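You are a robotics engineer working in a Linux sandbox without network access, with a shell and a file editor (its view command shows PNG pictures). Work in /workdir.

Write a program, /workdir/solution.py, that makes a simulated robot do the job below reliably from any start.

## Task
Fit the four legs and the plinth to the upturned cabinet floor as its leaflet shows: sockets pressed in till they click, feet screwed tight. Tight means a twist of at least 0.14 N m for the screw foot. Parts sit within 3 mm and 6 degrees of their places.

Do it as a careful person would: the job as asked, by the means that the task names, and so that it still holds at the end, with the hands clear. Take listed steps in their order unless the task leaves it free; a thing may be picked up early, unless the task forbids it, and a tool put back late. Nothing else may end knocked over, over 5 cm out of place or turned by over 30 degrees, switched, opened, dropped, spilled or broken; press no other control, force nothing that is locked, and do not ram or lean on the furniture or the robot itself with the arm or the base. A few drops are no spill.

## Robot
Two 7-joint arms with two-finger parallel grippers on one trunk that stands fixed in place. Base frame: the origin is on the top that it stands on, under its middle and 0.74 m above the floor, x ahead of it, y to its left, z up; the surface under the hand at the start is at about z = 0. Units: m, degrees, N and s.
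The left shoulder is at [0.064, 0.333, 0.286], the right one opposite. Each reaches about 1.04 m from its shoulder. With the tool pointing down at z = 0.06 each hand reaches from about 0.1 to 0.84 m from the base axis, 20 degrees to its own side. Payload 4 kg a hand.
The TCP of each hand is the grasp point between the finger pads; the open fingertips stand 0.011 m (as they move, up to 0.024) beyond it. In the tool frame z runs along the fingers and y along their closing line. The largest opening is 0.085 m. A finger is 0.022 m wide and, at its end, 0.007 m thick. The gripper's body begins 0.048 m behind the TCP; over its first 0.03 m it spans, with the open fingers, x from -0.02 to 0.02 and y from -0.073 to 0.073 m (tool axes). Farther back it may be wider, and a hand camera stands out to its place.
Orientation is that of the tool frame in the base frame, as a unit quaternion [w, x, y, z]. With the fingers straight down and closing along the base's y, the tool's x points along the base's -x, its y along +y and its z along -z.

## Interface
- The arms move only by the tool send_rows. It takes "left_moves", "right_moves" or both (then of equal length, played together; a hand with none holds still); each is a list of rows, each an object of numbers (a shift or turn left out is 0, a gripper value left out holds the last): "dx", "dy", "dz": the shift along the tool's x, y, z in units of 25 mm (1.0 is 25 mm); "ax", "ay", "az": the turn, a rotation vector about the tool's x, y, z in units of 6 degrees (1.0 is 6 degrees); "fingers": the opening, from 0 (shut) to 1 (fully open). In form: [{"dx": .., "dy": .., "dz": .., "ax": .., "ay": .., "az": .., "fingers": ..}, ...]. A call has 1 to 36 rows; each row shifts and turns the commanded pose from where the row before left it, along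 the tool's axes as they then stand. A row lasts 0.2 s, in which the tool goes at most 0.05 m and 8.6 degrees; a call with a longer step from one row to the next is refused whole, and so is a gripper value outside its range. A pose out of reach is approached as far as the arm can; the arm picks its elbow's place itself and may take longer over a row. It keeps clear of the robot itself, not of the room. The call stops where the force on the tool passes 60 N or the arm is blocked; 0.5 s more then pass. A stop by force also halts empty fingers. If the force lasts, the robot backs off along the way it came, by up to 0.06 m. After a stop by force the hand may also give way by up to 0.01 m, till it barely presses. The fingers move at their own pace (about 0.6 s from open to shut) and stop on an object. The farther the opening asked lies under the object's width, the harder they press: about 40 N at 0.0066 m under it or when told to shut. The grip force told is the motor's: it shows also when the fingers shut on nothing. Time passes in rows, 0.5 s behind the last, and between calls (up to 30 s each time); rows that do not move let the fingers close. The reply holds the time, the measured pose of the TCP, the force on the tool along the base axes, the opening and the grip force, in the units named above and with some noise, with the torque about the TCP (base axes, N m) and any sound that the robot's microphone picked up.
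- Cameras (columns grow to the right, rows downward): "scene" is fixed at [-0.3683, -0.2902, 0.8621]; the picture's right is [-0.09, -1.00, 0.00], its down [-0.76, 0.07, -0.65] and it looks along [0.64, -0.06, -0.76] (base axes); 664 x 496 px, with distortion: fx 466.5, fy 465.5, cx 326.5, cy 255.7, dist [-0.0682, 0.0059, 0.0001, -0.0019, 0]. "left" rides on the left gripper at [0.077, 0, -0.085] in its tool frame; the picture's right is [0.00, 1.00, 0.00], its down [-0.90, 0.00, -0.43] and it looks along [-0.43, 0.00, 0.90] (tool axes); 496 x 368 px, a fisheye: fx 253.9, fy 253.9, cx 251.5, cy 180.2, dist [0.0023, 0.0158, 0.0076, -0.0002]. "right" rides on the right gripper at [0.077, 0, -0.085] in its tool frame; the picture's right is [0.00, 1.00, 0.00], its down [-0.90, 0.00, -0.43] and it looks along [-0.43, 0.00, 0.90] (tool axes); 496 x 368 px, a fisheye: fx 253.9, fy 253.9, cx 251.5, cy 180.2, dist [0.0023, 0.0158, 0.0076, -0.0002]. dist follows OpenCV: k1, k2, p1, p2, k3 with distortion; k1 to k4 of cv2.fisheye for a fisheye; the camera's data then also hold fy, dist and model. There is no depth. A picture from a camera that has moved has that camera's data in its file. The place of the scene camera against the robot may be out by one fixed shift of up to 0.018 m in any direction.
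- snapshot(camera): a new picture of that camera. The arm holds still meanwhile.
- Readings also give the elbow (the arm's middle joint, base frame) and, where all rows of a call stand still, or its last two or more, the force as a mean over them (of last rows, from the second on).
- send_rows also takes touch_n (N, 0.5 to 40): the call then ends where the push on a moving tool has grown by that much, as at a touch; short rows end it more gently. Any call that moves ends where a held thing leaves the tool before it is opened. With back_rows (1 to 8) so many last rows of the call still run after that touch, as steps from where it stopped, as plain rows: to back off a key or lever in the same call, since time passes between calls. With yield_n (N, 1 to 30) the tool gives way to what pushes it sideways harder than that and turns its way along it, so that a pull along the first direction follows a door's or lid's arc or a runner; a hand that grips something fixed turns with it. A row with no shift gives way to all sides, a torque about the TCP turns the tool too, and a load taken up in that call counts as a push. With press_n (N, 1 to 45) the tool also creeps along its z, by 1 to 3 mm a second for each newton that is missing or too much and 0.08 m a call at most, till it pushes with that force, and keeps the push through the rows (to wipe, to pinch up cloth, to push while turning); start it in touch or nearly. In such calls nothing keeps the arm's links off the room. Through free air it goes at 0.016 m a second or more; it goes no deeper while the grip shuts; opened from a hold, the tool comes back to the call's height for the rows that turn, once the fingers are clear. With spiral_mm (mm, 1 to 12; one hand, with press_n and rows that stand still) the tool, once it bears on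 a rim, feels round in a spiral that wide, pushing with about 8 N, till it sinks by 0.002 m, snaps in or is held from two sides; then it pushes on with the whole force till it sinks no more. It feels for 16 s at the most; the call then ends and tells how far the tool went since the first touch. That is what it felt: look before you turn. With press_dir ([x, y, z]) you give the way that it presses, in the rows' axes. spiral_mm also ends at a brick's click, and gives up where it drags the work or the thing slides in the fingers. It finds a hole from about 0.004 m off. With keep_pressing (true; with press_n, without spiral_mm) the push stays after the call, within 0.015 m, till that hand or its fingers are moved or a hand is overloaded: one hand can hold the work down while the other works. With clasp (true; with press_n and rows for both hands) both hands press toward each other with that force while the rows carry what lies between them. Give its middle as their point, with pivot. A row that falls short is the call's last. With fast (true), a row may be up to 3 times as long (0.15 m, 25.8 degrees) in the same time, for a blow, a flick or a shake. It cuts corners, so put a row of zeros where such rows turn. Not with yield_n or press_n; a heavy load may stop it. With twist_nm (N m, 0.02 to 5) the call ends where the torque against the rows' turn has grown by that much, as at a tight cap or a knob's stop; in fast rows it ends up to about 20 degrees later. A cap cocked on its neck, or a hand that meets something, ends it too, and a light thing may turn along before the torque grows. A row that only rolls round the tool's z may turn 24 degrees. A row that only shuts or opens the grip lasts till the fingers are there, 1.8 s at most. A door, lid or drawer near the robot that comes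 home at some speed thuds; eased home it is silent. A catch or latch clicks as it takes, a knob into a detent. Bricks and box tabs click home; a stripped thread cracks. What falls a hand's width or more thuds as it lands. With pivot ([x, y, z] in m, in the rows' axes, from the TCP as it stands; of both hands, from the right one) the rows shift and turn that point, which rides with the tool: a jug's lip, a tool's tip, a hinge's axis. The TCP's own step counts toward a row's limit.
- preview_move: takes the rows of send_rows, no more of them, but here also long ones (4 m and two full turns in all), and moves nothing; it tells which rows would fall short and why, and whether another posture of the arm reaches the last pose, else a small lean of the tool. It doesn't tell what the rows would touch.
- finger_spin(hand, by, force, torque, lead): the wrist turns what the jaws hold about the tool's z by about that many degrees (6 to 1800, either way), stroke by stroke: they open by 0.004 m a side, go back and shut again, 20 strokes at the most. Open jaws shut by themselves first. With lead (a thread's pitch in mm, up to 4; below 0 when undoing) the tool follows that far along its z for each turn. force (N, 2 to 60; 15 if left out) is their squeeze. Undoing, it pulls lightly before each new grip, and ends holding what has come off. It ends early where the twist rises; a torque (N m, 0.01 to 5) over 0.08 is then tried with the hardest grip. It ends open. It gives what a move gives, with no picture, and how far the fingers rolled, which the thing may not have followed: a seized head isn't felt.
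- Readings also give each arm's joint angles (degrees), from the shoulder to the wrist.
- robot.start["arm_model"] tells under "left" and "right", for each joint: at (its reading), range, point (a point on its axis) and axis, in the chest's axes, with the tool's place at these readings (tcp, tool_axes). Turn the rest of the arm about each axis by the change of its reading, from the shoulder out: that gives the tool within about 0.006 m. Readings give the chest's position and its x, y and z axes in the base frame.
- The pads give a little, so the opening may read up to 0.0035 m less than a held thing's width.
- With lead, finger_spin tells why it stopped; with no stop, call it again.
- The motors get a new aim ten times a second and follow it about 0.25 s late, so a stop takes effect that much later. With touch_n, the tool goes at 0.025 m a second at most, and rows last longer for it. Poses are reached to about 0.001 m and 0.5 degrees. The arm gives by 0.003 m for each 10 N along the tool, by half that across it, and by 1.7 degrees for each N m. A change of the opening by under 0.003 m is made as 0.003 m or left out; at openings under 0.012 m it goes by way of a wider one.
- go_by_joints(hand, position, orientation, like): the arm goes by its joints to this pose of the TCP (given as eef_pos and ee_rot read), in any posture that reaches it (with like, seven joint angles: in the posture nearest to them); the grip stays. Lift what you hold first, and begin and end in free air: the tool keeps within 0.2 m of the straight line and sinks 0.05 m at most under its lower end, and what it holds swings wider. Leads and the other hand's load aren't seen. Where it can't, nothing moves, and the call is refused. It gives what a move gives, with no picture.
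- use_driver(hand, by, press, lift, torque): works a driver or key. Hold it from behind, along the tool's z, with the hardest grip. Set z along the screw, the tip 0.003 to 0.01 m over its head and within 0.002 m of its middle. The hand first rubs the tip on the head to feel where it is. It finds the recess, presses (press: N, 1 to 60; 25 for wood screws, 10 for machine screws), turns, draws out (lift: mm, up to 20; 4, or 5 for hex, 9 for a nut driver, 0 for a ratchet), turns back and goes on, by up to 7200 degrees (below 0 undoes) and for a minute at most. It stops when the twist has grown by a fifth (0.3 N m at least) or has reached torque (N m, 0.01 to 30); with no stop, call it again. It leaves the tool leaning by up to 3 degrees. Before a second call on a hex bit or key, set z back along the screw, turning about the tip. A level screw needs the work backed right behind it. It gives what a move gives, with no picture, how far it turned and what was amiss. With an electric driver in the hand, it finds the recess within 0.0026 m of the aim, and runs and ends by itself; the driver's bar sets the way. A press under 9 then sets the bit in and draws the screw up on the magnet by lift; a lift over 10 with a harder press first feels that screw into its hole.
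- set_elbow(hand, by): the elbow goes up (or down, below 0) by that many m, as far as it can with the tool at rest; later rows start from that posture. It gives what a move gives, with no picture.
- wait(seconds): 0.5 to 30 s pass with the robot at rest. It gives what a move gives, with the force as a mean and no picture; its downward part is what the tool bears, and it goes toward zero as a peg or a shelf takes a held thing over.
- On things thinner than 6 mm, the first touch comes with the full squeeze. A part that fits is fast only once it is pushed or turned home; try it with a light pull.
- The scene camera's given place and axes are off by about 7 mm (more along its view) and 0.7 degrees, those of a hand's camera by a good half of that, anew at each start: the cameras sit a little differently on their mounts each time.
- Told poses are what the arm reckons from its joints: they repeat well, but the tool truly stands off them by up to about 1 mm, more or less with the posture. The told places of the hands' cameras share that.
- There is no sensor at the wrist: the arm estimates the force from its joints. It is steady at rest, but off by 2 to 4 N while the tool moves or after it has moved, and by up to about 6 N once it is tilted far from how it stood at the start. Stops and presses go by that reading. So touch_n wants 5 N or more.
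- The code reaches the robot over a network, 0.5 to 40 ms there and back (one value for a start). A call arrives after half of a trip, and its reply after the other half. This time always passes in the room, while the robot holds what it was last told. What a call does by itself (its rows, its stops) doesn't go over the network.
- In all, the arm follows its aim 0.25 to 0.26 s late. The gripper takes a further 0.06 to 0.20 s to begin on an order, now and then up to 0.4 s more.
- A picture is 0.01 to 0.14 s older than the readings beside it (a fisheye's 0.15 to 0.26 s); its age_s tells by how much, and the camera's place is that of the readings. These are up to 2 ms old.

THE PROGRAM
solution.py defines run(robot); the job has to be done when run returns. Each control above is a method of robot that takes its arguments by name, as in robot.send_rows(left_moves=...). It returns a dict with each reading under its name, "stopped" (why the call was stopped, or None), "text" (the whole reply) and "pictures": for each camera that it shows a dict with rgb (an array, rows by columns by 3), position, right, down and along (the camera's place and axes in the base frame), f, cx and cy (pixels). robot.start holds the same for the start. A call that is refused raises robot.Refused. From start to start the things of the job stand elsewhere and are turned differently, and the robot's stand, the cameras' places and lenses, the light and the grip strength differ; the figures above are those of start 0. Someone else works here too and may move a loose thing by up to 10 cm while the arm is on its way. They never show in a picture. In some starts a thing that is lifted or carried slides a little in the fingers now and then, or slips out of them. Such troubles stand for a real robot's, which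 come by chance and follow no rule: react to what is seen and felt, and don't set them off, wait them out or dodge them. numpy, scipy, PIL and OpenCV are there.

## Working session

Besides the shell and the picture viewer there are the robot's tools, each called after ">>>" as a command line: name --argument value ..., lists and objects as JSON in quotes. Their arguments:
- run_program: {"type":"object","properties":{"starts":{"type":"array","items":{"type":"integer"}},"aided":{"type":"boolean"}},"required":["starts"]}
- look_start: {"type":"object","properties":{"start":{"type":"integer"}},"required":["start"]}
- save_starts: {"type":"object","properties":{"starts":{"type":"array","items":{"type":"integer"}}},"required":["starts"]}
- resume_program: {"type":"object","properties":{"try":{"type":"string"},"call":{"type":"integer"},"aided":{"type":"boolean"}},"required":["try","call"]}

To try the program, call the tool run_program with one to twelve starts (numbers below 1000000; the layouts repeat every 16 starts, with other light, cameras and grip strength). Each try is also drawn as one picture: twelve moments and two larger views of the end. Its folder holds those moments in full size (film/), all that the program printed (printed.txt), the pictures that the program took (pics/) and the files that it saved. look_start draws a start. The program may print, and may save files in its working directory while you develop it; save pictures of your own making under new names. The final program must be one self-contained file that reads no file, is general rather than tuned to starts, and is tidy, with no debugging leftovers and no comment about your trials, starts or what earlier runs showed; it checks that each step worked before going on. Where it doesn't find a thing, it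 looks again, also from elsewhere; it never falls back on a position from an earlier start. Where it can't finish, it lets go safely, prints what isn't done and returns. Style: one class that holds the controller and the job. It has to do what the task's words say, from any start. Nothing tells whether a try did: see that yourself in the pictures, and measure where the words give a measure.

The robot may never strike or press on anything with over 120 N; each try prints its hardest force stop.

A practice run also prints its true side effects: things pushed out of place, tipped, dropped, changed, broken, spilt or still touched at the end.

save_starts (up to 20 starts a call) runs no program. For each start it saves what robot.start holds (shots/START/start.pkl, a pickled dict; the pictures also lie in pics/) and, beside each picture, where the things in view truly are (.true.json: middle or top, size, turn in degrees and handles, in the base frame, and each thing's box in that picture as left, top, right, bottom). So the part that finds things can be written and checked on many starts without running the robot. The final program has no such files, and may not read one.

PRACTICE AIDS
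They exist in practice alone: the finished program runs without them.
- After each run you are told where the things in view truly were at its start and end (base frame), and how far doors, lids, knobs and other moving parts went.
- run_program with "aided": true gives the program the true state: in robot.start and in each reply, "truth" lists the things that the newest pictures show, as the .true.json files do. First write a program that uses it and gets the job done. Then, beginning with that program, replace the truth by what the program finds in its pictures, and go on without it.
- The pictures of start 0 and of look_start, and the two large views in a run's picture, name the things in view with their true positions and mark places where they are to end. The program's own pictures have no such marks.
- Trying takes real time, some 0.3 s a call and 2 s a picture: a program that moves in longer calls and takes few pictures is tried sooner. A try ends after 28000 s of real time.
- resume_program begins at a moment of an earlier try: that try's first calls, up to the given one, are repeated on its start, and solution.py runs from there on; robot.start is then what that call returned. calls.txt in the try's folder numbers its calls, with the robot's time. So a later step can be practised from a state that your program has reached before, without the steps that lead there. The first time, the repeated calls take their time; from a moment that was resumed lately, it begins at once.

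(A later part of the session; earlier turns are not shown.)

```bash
            tool[:3, :3] = Rotation.from_matrix(np.transpose(model["tool_axes"])).as_matrix()
            low, high = np.transpose(model["range"])
            self.arms[hand] = SimpleNamespace(
                at=np.array(model["at"]), points=np.array(model["point"]), tool=tool,
                axes=unit(np.array(model["axis"])), chest=robot.start["chest position"],
                low=low + [6, 6, 6, 12, 8, 5, 8], high=high - [6, 6, 6, 1.5, 8, 5, 8])
            self.mounts[hand] = inverse(self.tool(hand)) @ camera_pose(robot.start["pictures"][hand])
        self.kit = self.panel = self.held = None
        self.things = []
        self.clutter = []
        self.random = np.random.default_rng(0)

    # ---- readings and commands

    @property
    def arm(self):
        return self.arms[self.hand]

    def tool(self, hand=None):
        w, x, y, z = self.readings[f"{hand or self.hand}_ee_rot"]
        pose = shift(self.readings[f"{hand or self.hand}_eef_pos"])
        pose[:3, :3] = Rotation.from_quat([x, y, z, w]).as_matrix()
        return pose

    def joints(self, hand=None):
        return np.array(self.readings[f"{hand or self.hand}_joint angles"])

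    def opening(self, hand=None):
        return min(self.readings[f"{hand or self.hand}_width"], FULLY_OPEN)

    def command(self, name, **arguments):
        try:
            reply = getattr(self.robot, name)(**arguments)
        except self.robot.Refused as refusal:
            raise Setback(f"{name} was refused: {refusal}") from refusal
        self.readings.update(reply)
        return reply

    def send(self, rows, **options):
        return self.command("send_rows", **{f"{self.hand}_moves": rows}, **options)

    def set_fingers(self, opening):
        return self.send([{"fingers": float(opening / FULLY_OPEN)}])

    def rows_to(self, goal, step=0.03, turn_step=5.0):
        """Rows that take the tool straight to a pose."""
        change = inverse(self.tool()) @ goal
        twist = Rotation.from_matrix(change[:3, :3]).as_rotvec(degrees=True)
        count = min(int(max(norm(change[:3, 3]) / step, norm(twist) / turn_step)) + 1, 33)
        moves = [np.r_[change[:3, 3] @ turn(twist, i / count)[:3, :3] / 0.025, twist / 6] / count
                 for i in range(count)]
        return [dict(zip(("dx", "dy", "dz", "ax", "ay", "az"), move.tolist())) for move in moves]

    def move(self, goal, step=0.03):
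        """Go straight to a pose through free air."""
        reply = self.send(self.rows_to(goal, step))
        if reply["stopped"]:
            raise Setback(f"a move was stopped: {reply['stopped']}")

    def make_view(self, picture, hand=None):
        view = SimpleNamespace(rgb=picture["rgb"].astype(np.float32), lens=picture, hand=hand,
                               pose=camera_pose(picture))
        view.free = np.ones(view.rgb.shape[:2], np.uint8)
        if hand:
            view.tool = self.tool(hand)
            view.pose = view.tool @ self.mounts[hand]
            spheres = hand_spheres(self.opening(hand))
            spheres = spheres[spheres[:, 2] > -0.09]
            view.free = unhidden(view, carry(view.tool, spheres[:, :3]), spheres[:, 3])
        return view

    def picture(self):
        """A picture of the working hand's camera, taken once the arm has come to rest."""
        self.command("wait", seconds=0.5)
        reply = self.command("snapshot", camera=self.hand)
        return self.make_view(reply["pictures"][self.hand], self.hand)

    # ---- planning moves

    def obstacles(self, without=()):
        bodies = [(np.eye(4), TABLE), (np.eye(4), TRUNK)] + self.clutter
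        if self.kit is not None:
            bodies += [(self.kit, KIT),
                       (self.kit @ shift(LEAFLET_FOOT) @ turn(X, LEAFLET_LEAN), LEAFLET)]
        bodies += [(thing.pose, SOLIDS[thing.kind]) for thing in self.things
                   if thing is not self.held and not any(thing is other for other in without)]
        idle = "left" if self.hand == "right" else "right"
        _, centres, radii = arm_spheres(self.arms[idle], self.joints(idle)[None], FULLY_OPEN)
        large = radii > 0.02
        return bodies + [(np.eye(4), [Prism(x, y, r, r, z - r, z + r, r, 1.0)
                                      for (x, y, z), r in zip(centres[0, large], radii[large])])]

    def clearance(self, joints, bodies, opening=None):
        """The least gap between the bodies and the arm with what it holds, for each posture."""
        tools, centres, radii = arm_spheres(self.arm, joints, opening or self.opening())
        gaps = (distance_to(bodies, centres, 0.11) - radii).min(1)
        if self.held:
            load = carry(tools @ self.held.grip, filling(self.held.kind, 0.012))
            gaps = np.minimum(gaps, distance_to(bodies, load, 0.035).min(1))
        return np.minimum(gaps, 0.035)

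    def effort(self, joints, since=None):
        """Roughly the seconds needed to reach the postures, plus a toll for awkward ones."""
        change = abs(joints - (self.joints() if since is None else since))
        return (change.max(-1) + 0.1 * change.sum(-1)) / JOINT_SPEED + self.awkwardness(joints)

    @staticmethod
    def awkwardness(joints):
        size = abs(joints)
        return (size[..., 2] / 40 + np.maximum(size[..., 4] - 60, 0) / 15
                + np.maximum(15 - size[..., 5], 0) / 5 + np.maximum(30 - size[..., 3], 0) / 8)

    def reachable(self, goals, costs, margin=0.015, opening=None):
        """Yield (index, posture) for goals that the arm can take in free air, cheapest first."""
        rough, index = arm_postures(self.arm, goals)
        order = np.argsort(np.broadcast_to(costs, len(goals))[index] + self.effort(rough))
        bodies = self.obstacles()
        for batch in np.array_split(order, len(order) // 60 + 1):
            if len(batch):
                joints, valid = arm_settle(self.arm, rough[batch], goals[index[batch]])
                valid &= self.clearance(joints, bodies, opening) > margin
                yield from zip(index[batch][valid], joints[valid])

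    def hop_is_clear(self, start, end, bodies):
        """Whether a straight move of the joints keeps clear and near the tool's straight way."""
        path = np.linspace(start, end, int(abs(end - start).max() / 1.5) + 4)
        places = arm_chain(self.arm, path)[0][:, :3, 3]
        if (norm(places - np.linspace(places[0], places[-1], len(path))).max() > 0.17
                or places[:, 2].min() < places[[0, -1], 2].min() - 0.04):
            return False
        gaps = self.clearance(path, bodies)
        from_start, from_end = abs(path - start).max(1), abs(path - end).max(1)
        wanted = np.minimum(gaps[0] + 0.0004 * from_start, gaps[-1] + 0.0004 * from_end) - 0.002
        return (gaps >= np.minimum(wanted, 0.018)).all()

    def raised(self, joints, rise):
        """A posture like the given one, with the tool higher and drawn in if need be."""
        tool = arm_chain(self.arm, joints[None])[0][0]
        inward = unit((self.arm.points[0] - tool[:3, 3]) * [1, 1, 0])
        goals = shift(rise * (Z + np.outer([0, 0.5, 1, -0.5], inward))) @ tool
        postures, valid = arm_settle(self.arm, np.tile(joints, (4, 1)), goals, steps=8)
        return postures[valid][0] if valid.any() else joints

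    def route(self, goal):
        """Postures that lead clear of everything to the goal, or None."""
        start, bodies = self.joints(), self.obstacles()
        middle = (start + goal) / 2

        def detours():
            yield []
            for rise in (0.0, 0.06, 0.12, 0.2):
                yield [self.raised(middle, rise)]
            for rise in (0.04, 0.09, 0.15):
                first, last = self.raised(start, rise), self.raised(goal, rise)
                yield from ([first], [last], [first, last])
                yield [first, self.raised((first + last) / 2, rise / 2), last]
            for _ in range(40):
                first, last = (self.raised(end, self.random.uniform(0.02, 0.12))
                               for end in (start, goal))
                between = self.raised((first + last) / 2, self.random.uniform(0, 0.15))
                between = between + self.random.normal(0, [15, 12, 20, 15, 15, 20, 30])
                yield [first, np.clip(between, self.arm.low, self.arm.high), last]

        for stops in detours():
            way = [start, *stops, goal]
            if all(self.hop_is_clear(a, b, bodies) for a, b in zip(way, way[1:])):
                return way[1:]
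        return None

    def follow(self, route):
        for posture in route:
            if abs(posture - self.joints()).max() < 0.8:
                continue
            goal = arm_chain(self.arm, posture[None])[0][0]
            x, y, z, w = Rotation.from_matrix(goal[:3, :3]).as_quat().tolist()
            reply = self.command("go_by_joints", hand=self.hand, position=goal[:3, 3].tolist(),
                                 orientation=[w, x, y, z], like=posture.tolist())
            if reply["stopped"]:
                raise Setback(f"a move was stopped: {reply['stopped']}")

    def go_to_one(self, options, tries=8):
        """Go to the first (label, posture) that can be reached and return its label."""
        for label, posture in itertools.islice(options, tries):
            route = self.route(posture)
            if route is not None:
                try:
                    self.follow(route)
                    return label
                except Setback as setback:
                    print(f"Taking another way, as {setback}")
        raise Setback("there is no clear way for the arm")

    def park(self):
        """Fold the working arm away to its own side."""
        side = 1 if self.hand == "left" else -1
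        places = [self.arm.points[0] * [1, 1, 0] + turn(Z, side * heading)[:3, 0] * 0.3 + Z * 0.32
                  for heading in (30, 50, 10)]
        goals = combine(shift(places), turn(Z, np.arange(0, 360, 15)), POINTING_DOWN)
        self.go_to_one(self.reachable(goals, np.repeat([0, 3, 3], 24)))

    def look_at(self, target, distance, unlike=(), like=None, without=()):
        """Take a picture of a point, from other sides than the given views or turned like a pose."""
        leans = np.r_[[np.eye(4)], turn(turn(Z, np.arange(0, 360, 45))[:, :3, 0], [[20], [40]])
                      .reshape(-1, 4, 4)]
        tools = combine(leans, turn(Z, np.arange(0, 360, 20)), POINTING_DOWN)
        aims = carry(self.mounts[self.hand], distance * unit(np.array(
            [[0, -0.15, 1], [-0.35, -0.2, 1], [0.35, -0.2, 1], [0, -0.4, 1]])))
        goals = shift(target) @ combine(tools, shift(-aims))
        lines = (goals @ self.mounts[self.hand])[:, :3, 3] - target
        costs = np.tile([0, 0.7, 0.7, 0.7], len(tools)) + angle(goals[:, :3, 2], -Z) / 25
        costs += np.maximum(angle(lines, Z) - 35, 0) / 3
        for view in unlike:
            costs += np.maximum(42 - angle(lines, view.pose[:3, 3] - target), 0) / 2.5
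        if like is not None:
            costs += turn_between(goals, like) / 2
        sight = target + lines[:, None] * np.linspace(0.2, 0.9, 10)[:, None]
        costs += np.maximum(0.025 - distance_to(self.obstacles(without)[1:], sight).min(1), 0) * 250
        self.go_to_one(self.reachable(goals, costs, margin=0.02))
        return self.picture()

    # ---- finding the work

    def locate_kit(self):
        views = [self.make_view(picture, name if name in self.arms else None)
                 for name, picture in self.robot.start["pictures"].items()]
        for self.hand in self.arms:
            self.move(shift(Z * max(0.33 - self.tool()[2, 3], 0)) @ self.tool())
        for _ in range(4):
            self.kit, match = find_kit(views)
            if match > 0.5:
                return
            self.move(shift(0.04 * Z) @ self.tool() @ turn(Z, 40))
            views.append(self.picture())
        raise Setback("the kit is not in sight")

    def calibrate_camera(self):
        """Find the panel by its holes, and from them where the camera sits on the hand."""
        middle, views = self.kit[:3, 3] + PANEL_TOP * Z, []
        outward = middle - self.arm.points[0]
        facing = turn(Z, np.degrees(np.arctan2(outward[1], outward[0])))
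        for heading, lean, distance in ((45, 0, 0.3), (90, 20, 0.27), (135, 0, 0.24),
                                        (180, -20, 0.27), (225, 0, 0.24), (270, 20, 0.27),
                                        (315, 0, 0.3), (225, -20, 0.33), (135, 20, 0.33)):
            like = facing @ turn(Z, heading) @ POINTING_DOWN @ turn(Y, lean)
            views.append(self.look_at(middle, distance, like=like))
            if self.panel is None:
                self.panel = find_panel(views[-1], self.kit)
            if self.panel is not None and len(views) >= 6:
                mount, panel, count, miss = calibrate(views, self.mounts[self.hand], self.panel)
                if count >= 28 and miss < 0.7:
                    self.mounts[self.hand], self.panel = mount, panel
                    self.kit = panel @ turn(Z, 0 if panel[:3, 0] @ self.kit[:3, 0] > 0 else 180)
                    return
        raise Setback("the panel's holes are not in sight")

E
cat > src/90_tail.py <<'E'

def run(robot):
    LegFitter(robot).run()
E
cat > build.py <<'E'
import glob
open('/workdir/fitter.py','w').write(''.join(open(f).read() for f in sorted(glob.glob('/workdir/src/*.py'))))
E
python3 build.py; cat > t1.py <<'E'
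import fitter as F, numpy as np, time, json
from cam0 import start
from types import SimpleNamespace as NS
for i in range(16):
    f=F.LegFitter(NS(start=start(i)))
    views=[f.make_view(p,n if n in f.arms else None) for n,p in f.robot.start['pictures'].items()]
    t=time.time(); k,m=F.find_kit(views); k2,m2=F.find_kit([v for v in views if v.hand]); k3,m3=F.find_kit([v for v in views if not v.hand])
    print(i,[(k[:2,3].round(2).tolist(),round(np.degrees(np.arctan2(k[1,0],k[0,0]))),round(float(m),2)) for k,m in ((k,m),(k2,m2),(k3,m3))],round(time.time()-t,1))
for h in f.arms:
    q=f.joints(h); T=F.arm_chain(f.arms[h],q[None])[0]
    r,ix=F.arm_postures(f.arms[h],T); j,ok=F.arm_settle(f.arms[h],r,T[ix]); print(q,r.round(),abs(j-r).max(1).round(1),ok)
E
python3 t1.py
```

```text
0 [([0.42, -0.36], -46, 1.22), ([0.42, -0.35], -46, 1.28), ([0.44, -0.36], -46, 1.07)] 2.8
1 [([0.42, -0.34], -52, 1.25), ([0.42, -0.34], -46, 1.25), ([0.41, -0.36], -46, 1.36)] 2.7
2 [([0.43, -0.35], -46, 1.17), ([0.42, -0.35], -46, 1.15), ([0.44, -0.34], -46, 1.18)] 2.7
3 [([0.42, -0.35], -46, 1.21), ([0.42, -0.35], -46, 1.21), ([0.42, -0.35], -46, 1.13)] 2.9
4 [([0.42, -0.35], -46, 1.1), ([0.42, -0.35], -46, 1.23), ([0.43, -0.36], -46, 1.09)] 2.9
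5 [([0.45, -0.32], -46, 1.33), ([0.45, -0.32], -46, 1.3), ([0.44, -0.33], -46, 1.42)] 2.9
6 [([0.42, -0.36], -46, 1.33), ([0.42, -0.36], -46, 1.33), ([0.42, -0.37], -46, 1.41)] 2.9
7 [([0.42, -0.35], -46, 1.3), ([0.42, -0.36], -46, 1.32), ([0.43, -0.33], -48, 1.35)] 2.9
8 [([0.41, -0.35], -46, 1.29), ([0.41, -0.35], -46, 1.1), ([0.42, -0.35], -46, 1.29)] 3.0
9 [([0.41, -0.35], -44, 1.24), ([0.42, -0.35], -46, 1.13), ([0.39, -0.33], -44, 1.42)] 2.9
10 [([0.45, -0.31], -44, 1.17), ([0.45, -0.31], -46, 1.29), ([0.45, -0.31], 134, 0.95)] 2.8
11 [([0.41, -0.35], -46, 1.22), ([0.42, -0.35], -46, 1.17), ([0.4, -0.34], -46, 1.3)] 2.7
12 [([0.42, -0.34], -46, 1.35), ([0.42, -0.35], -46, 1.15), ([0.42, -0.34], -46, 1.39)] 2.7
13 [([0.42, -0.36], -44, 1.19), ([0.43, -0.36], -44, 1.27), ([0.41, -0.34], 136, 1.18)] 2.5
14 [([0.41, -0.34], -44, 1.29), ([0.42, -0.35], -46, 1.33), ([0.41, -0.32], 130, 1.19)] 2.6
15 [([0.42, -0.35], -46, 1.32), ([0.42, -0.35], -46, 1.22), ([0.44, -0.35], -46, 1.15)] 2.6
[ 47.1  36.7   2.6  53.4  -1.5  89.8 135. ] [[  46.   37.    0.   53.    0.   90.  134.]
 [  33.   39.  -30.   53.   18.   92.  123.]
 [  33.   39.  -30.   53. -162.  -92.  -57.]
 [  59.   39.   30.   53.  -18.   92.  145.]
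 [  59.   39.   30.   53.  162.  -92.  -35.]
 [  23.   46.  -60.   53.   39.   98.  112.]
 [  23.   46.  -60.   53. -141.  -98.  -68.]
 [  69.   46.   60.   53.  -39.   97.  156.]
 [  69.   46.   60.   53.  141.  -97.  -24.]] [0.1 0.8 0.8 0.9 0.8 1.4 1.3 1.5 1.4] [ True  True  True  True  True  True  True  True  True]
[  -3.8   23.9   37.5   80.9  -14.6   80.  -138.5] [[ -28.   22.    0.   80.   -0.   78. -152.]
 [  -9.   24.   30.   80.  -12.   79. -141.]
 [ -47.   24.  -30.   80.   12.   79. -162.]
 [   7.   31.   60.   80.  -27.   84. -128.]
 [   7.   31.   60.   80.  153.  -84.   52.]
 [ -63.   31.  -60.   80. -153.  -84.    4.]] [0.2 0.9 0.9 1.7 1.6 1.5] [ True  True  True  True  True  True]
```

```bash
cd /workdir && ls && cat build.py && wc -l src/*.py && cat src/00_head.py
```

```text
__pycache__
build.py
calib0.py
calib1.py
cam0.py
fitter.py
kin0.py
lib0.py
m2.py
meas.py
mont.py
pics
runs
shots
solution.py
src
start0
t1.py
tab.py
v
import glob
open('/workdir/fitter.py','w').write(''.join(open(f).read() for f in sorted(glob.glob('/workdir/src/*.py'))))
  300 src/00_head.py
  192 src/10_vision.py
  276 src/20_robot.py
    3 src/90_tail.py
  771 total
"""Fit four legs and a plinth to an upturned cabinet floor.

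The leaflet's order is kept: sockets, tubes, plinth, feet. Every part is found and measured
with a hand camera by fitting its known shape to the pictures, also while it is held.
Poses are 4 x 4 matrices in the robot's base frame; lengths are in m and angles in degrees.
"""
import itertools
from collections import namedtuple
from functools import lru_cache
from types import SimpleNamespace

import cv2
import numpy as np
from scipy import ndimage
from scipy.optimize import least_squares
from scipy.spatial.transform import Rotation

X, Y, Z = np.eye(3)

# ---------------------------------------------------------------------------------- shapes

Prism = namedtuple("Prism", "x y half_x half_y z0 z1 corner taper")


def block(size_x, size_y, z0, z1, corner=0.0, x=0.0, y=0.0, taper=1.0):
    """An upright prism with rounded corners, given in mm; taper scales its lower end."""
    return Prism(*(np.array([x, y, size_x / 2, size_y / 2, z0, z1, corner]) / 1000), taper)


def rod(diameter, z0, z1, **place):
    return block(diameter, diameter, z0, z1, diameter / 2, **place)


# A part's origin is the middle of its lower end, as it stands when fitted.
SOLIDS = {
    "socket": (rod(7, 0, 10, x=-18), rod(7, 0, 10, x=18), block(56, 50, 10, 14.5, 6),
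               block(35.5, 35.5, 14.5, 38)),
    "tube": (block(22, 22, 0, 20), rod(32, 20, 85)),
    "foot": (rod(19, 0, 24), rod(35, 24, 32), rod(52, 32, 37, taper=0.68), rod(54, 37, 47)),
    "plinth": (block(360, 16, 0, 75), rod(43, 35, 49, x=-135, y=45), rod(43, 35, 49, x=135, y=45),
               block(22, 18, 35, 49, x=-135, y=17), block(22, 18, 35, 49, x=135, y=17)),
}
OPENINGS = {
    "socket": (block(22.6, 22.6, 18, 38),),
    "tube": (rod(20, 60, 85),),
    "foot": (),
    "plinth": (rod(35, 35, 49, x=-135, y=45), rod(35, 35, 49, x=135, y=45)),
}

# The panel's frame lies on the table under its middle: x along it, y from front to back.
MAT_TOP, PANEL_TOP = 0.009, 0.027
LEGS = np.array([[0.135, -0.045], [-0.135, -0.045], [0.135, 0.070], [-0.135, 0.070]])
HOLES = np.array([[x + side, y, PANEL_TOP] for x, y in LEGS for side in (-0.018, 0.018)])
KIT = (block(900, 330, -50, 9, y=45), block(360, 220, 9, 27),
       *(block(34, 34, 9, 35, x=x, y=-5) for x in (-331, -245, 245, 331)),
       *(block(62, 26, 9, 21, x=x, y=-87) for x in (-331, -245, 245, 331)),
       *(block(40, 40, 9, 24, x=x, y=y) for x in (-413, 413) for y in (-85, -10)),
       *(block(30, 38, 9, 27, x=x, y=139) for x in (-60, 60)))
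LEAFLET = (block(440, 30, -10, 335),)
LEAFLET_FOOT, LEAFLET_LEAN = (0.0, 0.228, 0.0), -34.0
TABLE = (block(4000, 4000, -100, 0),)
TRUNK = (rod(98, 0, 58), rod(80, 58, 88), block(200, 62, 86, 108, x=-22),
         block(70, 36, 108, 300, x=-15), block(110, 36, 300, 900, x=-35),
         *(rod(96, 0, 160, x=60, y=y) for y in (-330, 330)),
         *(rod(124, 160, 340, x=60, y=y) for y in (-330, 330)))

# -------------------------------------------------------------------------------- geometry


def turn(axis, degrees):
    """Rotation(s) about an axis, as poses."""
    vectors = np.radians(np.asarray(degrees, float))[..., None] * np.asarray(axis, float)
    poses = np.tile(np.eye(4), vectors.shape[:-1] + (1, 1))
    poses[..., :3, :3] = Rotation.from_rotvec(vectors.reshape(-1, 3)).as_matrix().reshape(
        vectors.shape + (3,))
    return poses


def shift(vector):
    """Translation(s), as poses."""
    vector = np.asarray(vector, float)
    poses = np.tile(np.eye(4), vector.shape[:-1] + (1, 1))
    poses[..., :3, 3] = vector
    return poses


def nudge(step):
    """The pose of a shift (m) followed by a rotation vector (rad)."""
    return shift(step[:3]) @ turn(step[3:6], np.degrees(1.0))


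def carry(poses, points):
    """Points (M, 3) as seen through pose(s)."""
    return points @ np.swapaxes(poses[..., :3, :3], -1, -2) + poses[..., None, :3, 3]


def combine(*factors):
    """All products of one pose out of each factor."""
    poses = np.eye(4)[None]
    for factor in factors:
        poses = (poses[:, None] @ np.reshape(factor, (1, -1, 4, 4))).reshape(-1, 4, 4)
    return poses


def norm(vectors):
    return np.linalg.norm(vectors, axis=-1)


def unit(vectors):
    return vectors / (norm(vectors)[..., None] + 1e-12)


def angle(a, b):
    return np.degrees(np.arccos(np.clip((unit(a) * unit(b)).sum(-1), -1, 1)))


def turn_between(a, b):
    """The angle between the orientations of poses."""
    trace = (a[..., :3, :3] * b[..., :3, :3]).sum((-1, -2))
    return np.degrees(np.arccos(np.clip((trace - 1) / 2, -1, 1)))


def wrap(degrees):
    return (degrees + 180) % 360 - 180


inverse = np.linalg.inv
POINTING_DOWN = turn(Y, 180)


def distance_to(bodies, points, limit=0.1):
    """Signed distance of points from the nearest of the bodies (pose, prisms), up to limit."""
    flat = points.reshape(-1, 3)
    nearest = np.full(len(flat), limit)
    for pose, prisms in bodies:
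        local = (flat - pose[:3, 3]) @ pose[:3, :3]
        low, high = bounds(prisms)
        close = np.flatnonzero(((local > low - limit) & (local < high + limit)).all(1))
        if not len(close):
            continue
        x, y, z = local[close].T
        for p in prisms:
            dx = abs(x - p.x) - p.half_x + p.corner
            dy = abs(y - p.y) - p.half_y + p.corner
            side = (np.hypot(np.maximum(dx, 0), np.maximum(dy, 0))
                    + np.minimum(np.maximum(dx, dy), 0) - p.corner)
            end = np.maximum(p.z0 - z, z - p.z1)
            gap = (np.hypot(np.maximum(side, 0), np.maximum(end, 0))
                   + np.minimum(np.maximum(side, end), 0))
            nearest[close] = np.minimum(nearest[close], gap)
    return nearest.reshape(points.shape[:-1])


def bounds(prisms):
    p = Prism(*np.transpose(prisms))
    return (np.min([p.x - p.half_x, p.y - p.half_y, p.z0], axis=1),
            np.max([p.x + p.half_x, p.y + p.half_y, p.z1], axis=1))


@lru_cache(None)
def rims(prism):
    """The lower and the upper outline of a prism, counter-clockwise."""
    count = 1 if prism.corner == 0 else 4 if prism.corner < 0.008 else 8
    arc = np.radians((np.arange(4 * count) + 0.5) * 90 / count)
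    ray = np.c_[np.cos(arc), np.sin(arc)]
    outline = np.sign(ray) * [prism.half_x - prism.corner, prism.half_y - prism.corner]
    outline += ray * prism.corner * (1 + 0.2 / count ** 2)
    return tuple(np.c_[outline * scale + [prism.x, prism.y], np.full(len(arc), z)]
                 for scale, z in ((prism.taper, prism.z0), (1.0, prism.z1)))


@lru_cache(None)
def faces(prism):
    """Outward normals and offsets of a prism's sides, then of its bottom and its top."""
    low, high = rims(prism)
    sides = unit(np.cross(np.roll(high, -1, 0) - high, high - low))
    return np.r_[sides, [-Z, Z]], np.r_[(sides * high).sum(1), -prism.z0, prism.z1]


@lru_cache(None)
def edges(kind, spacing=0.002):
    """Points on a part's edges, with each edge's direction and its two faces' normals."""
    rows = []
    for prism in SOLIDS[kind] + OPENINGS[kind]:
        low, high = rims(prism)
        sides = faces(prism)[0][:-2]
        for i, side in enumerate(sides):
            lines = [(high[i], high[(i + 1) % len(sides)], Z, Z)]
            if prism in SOLIDS[kind]:
                lines = [lines[0][:2] + (side, Z), (low[i], low[(i + 1) % len(sides)], side, -Z),
                         (low[i], high[i], side, sides[i - 1])]
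            for start, end, first, second in lines:
                count = int(np.clip(round(norm(end - start) / spacing), 1, 40))
                rows += [(start + (end - start) * (k + 0.5) / count, unit(end - start), first,
                          second) for k in range(count)]
    return tuple(np.transpose(rows, (1, 0, 2)))


@lru_cache(None)
def corners(kind):
    return np.vstack([rim for prism in SOLIDS[kind] for rim in rims(prism)])


@lru_cache(None)
def filling(kind, spacing):
    """A grid of points that fills a part."""
    low, high = bounds(SOLIDS[kind])
    axes = [np.linspace(a + 0.001, b - 0.001, int((b - a) / spacing) + 2)
            for a, b in zip(low, high)]
    points = np.stack(np.meshgrid(*axes), -1).reshape(-1, 3)
    return points[distance_to([(np.eye(4), SOLIDS[kind])], points) < 0]


def fingertip(opening):
    """How far the fingertips stand beyond the TCP: they swing forward as they shut."""
    return np.sqrt(0.0575 ** 2 - (opening / 2 - 0.0055) ** 2) - 0.033


def hand_spheres(opening):
    """Spheres (x, y, z, radius) that cover the hand, in the tool frame."""
    tip, pad = fingertip(opening) * 1000, opening * 500
    spheres = [(0, 0, z, 44) for z in (-108, -140, -175, -210, -245, -275)]
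    spheres += [(84, 0, -97, 26), (55, 0, -112, 18), (-40, 0, -100, 27), (0, 0, -68, 22)]
    spheres += [(60, y, -145, 27) for y in (-28, 0, 28)]
    for side in (-1, 1):
        spheres += [(x, side * (pad + 3.5), tip - z, 3.6)
                    for x in (-7.5, 0, 7.5) for z in (3.5, 9, 15, 21, 27, 34)]
        spheres += [(x, side * (pad + 8), tip - z, 6) for x in (-3, 3) for z in (13, 22, 31)]
        spheres += [(x, side * (pad + y), tip - 49, 13) for x in (-7, 7) for y in (9, 20)]
        spheres += [(x, side * y, z, 14) for x in (-7, 7)
                    for y, z in ((pad / 2 + 16, tip / 2 - 58), (pad / 2 + 39, tip / 2 - 64),
                                 (pad / 5 + 50, -85), (25, -72))]
    return np.array(spheres) / 1000


# ------------------------------------------------------------------------------------- arm


def arm_chain(model, joints):
    """Tool poses, and points and directions of the joint axes, for postures (N, 7)."""
    pose = np.tile(shift(model.chest), (len(joints), 1, 1))
    points, axes = [], []
    for point, axis, change in zip(model.points, model.axes, (joints - model.at).T):
        points.append(pose[:, :3, :3] @ point + pose[:, :3, 3])
        axes.append(pose[:, :3, :3] @ axis)
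        pose = pose @ (shift(point) @ turn(axis, change) @ shift(-point))
    return pose @ model.tool, np.stack(points, 1), np.stack(axes, 1)


def arm_settle(model, joints, goals, steps=4):
    """Postures that reach the goals with the least joint motion, and which of them are valid."""
    for step in range(steps + 1):
        tools, points, axes = arm_chain(model, joints)
        error = np.c_[goals[:, :3, 3] - tools[:, :3, 3],
                      np.cross(tools[:, :3, :3], goals[:, :3, :3], axis=1).sum(2) / 2]
        if step < steps:
            rates = np.concatenate([np.cross(axes, tools[:, None, :3, 3] - points), axes], 2)
            pull = np.linalg.solve(np.swapaxes(rates, 1, 2) @ rates + 1e-5 * np.eye(6),
                                   error[..., None])
            joints = joints + np.degrees(rates @ pull)[..., 0]
    within = ((joints > model.low) & (joints < model.high)).all(1)
    return joints, within & (norm(error) < 0.001)


def arm_postures(model, goals, swivels=(0, -30, 30, -60, 60)):
    """Rough elbow-up postures for the goals, and the goal that each one belongs to."""
    straight, points, axes = (a[0] for a in arm_chain(model, np.zeros((1, 7))))
    upper, lower = points[3, 2] - points[1, 2], points[5, 2] - points[3, 2]
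    index, swivel, flip = (a.ravel() for a in np.meshgrid(np.arange(len(goals)), swivels, (1, -1)))
    reach = (goals[index, :3, 3] - goals[index, :3, 2] * (straight[2, 3] - points[5, 2])
             - [*points[0, :2], points[1, 2]])
    bend = np.arccos(np.clip((norm(reach) ** 2 - upper ** 2 - lower ** 2) / (2 * upper * lower),
                             -1, 1))
    out, across = lower * np.sin(bend) * [np.cos(np.radians(swivel)), np.sin(np.radians(swivel))]
    ahead = np.sqrt(np.maximum(norm(reach[:, :2]) ** 2 - across ** 2, 0))
    heading = np.degrees(np.arctan2(reach[:, 1], reach[:, 0]) - np.arctan2(across, ahead))
    lean = np.degrees(np.arctan2(ahead, reach[:, 2])
                      - np.arctan2(out, upper + lower * np.cos(bend)))
    forearm = turn(Z, heading) @ turn(Y, lean) @ turn(Z, swivel) @ turn(Y, np.degrees(bend))
    wrist = np.swapaxes(forearm, 1, 2)[:, :3, :3] @ goals[index, :3, :3] @ straight[:3, :3].T
    joints = np.c_[heading, lean, swivel, np.degrees(np.c_[
        bend, np.arctan2(flip * wrist[:, 1, 2], flip * wrist[:, 0, 2]),
        flip * np.arccos(np.clip(wrist[:, 2, 2], -1, 1)),
        np.arctan2(flip * wrist[:, 2, 1], -flip * wrist[:, 2, 0])])]
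    joints = wrap(joints * np.sign(axes[:, 1] + axes[:, 2]))
    within = ((joints > model.low) & (joints < model.high)).all(1)
    return joints[within], index[within]


def arm_spheres(model, joints, opening):
    """Tool poses, and centres (N, M, 3) and radii of spheres that cover the hand and the arm."""
    tools, points, _ = arm_chain(model, joints)
    hand = hand_spheres(opening)
    links = [points[:, a] + (points[:, b] - points[:, a]) * share
             for a, b, shares in ((1, 3, (0.45, 0.6, 0.75, 0.9, 1)),
                                  (3, 5, (0.2, 0.4, 0.6, 0.8, 1))) for share in shares]
    centres = np.concatenate([carry(tools, hand[:, :3]), np.stack(links, 1)], 1)
    return tools, centres, np.r_[hand[:, 3], np.full(5, 0.075), np.full(5, 0.062)]
```

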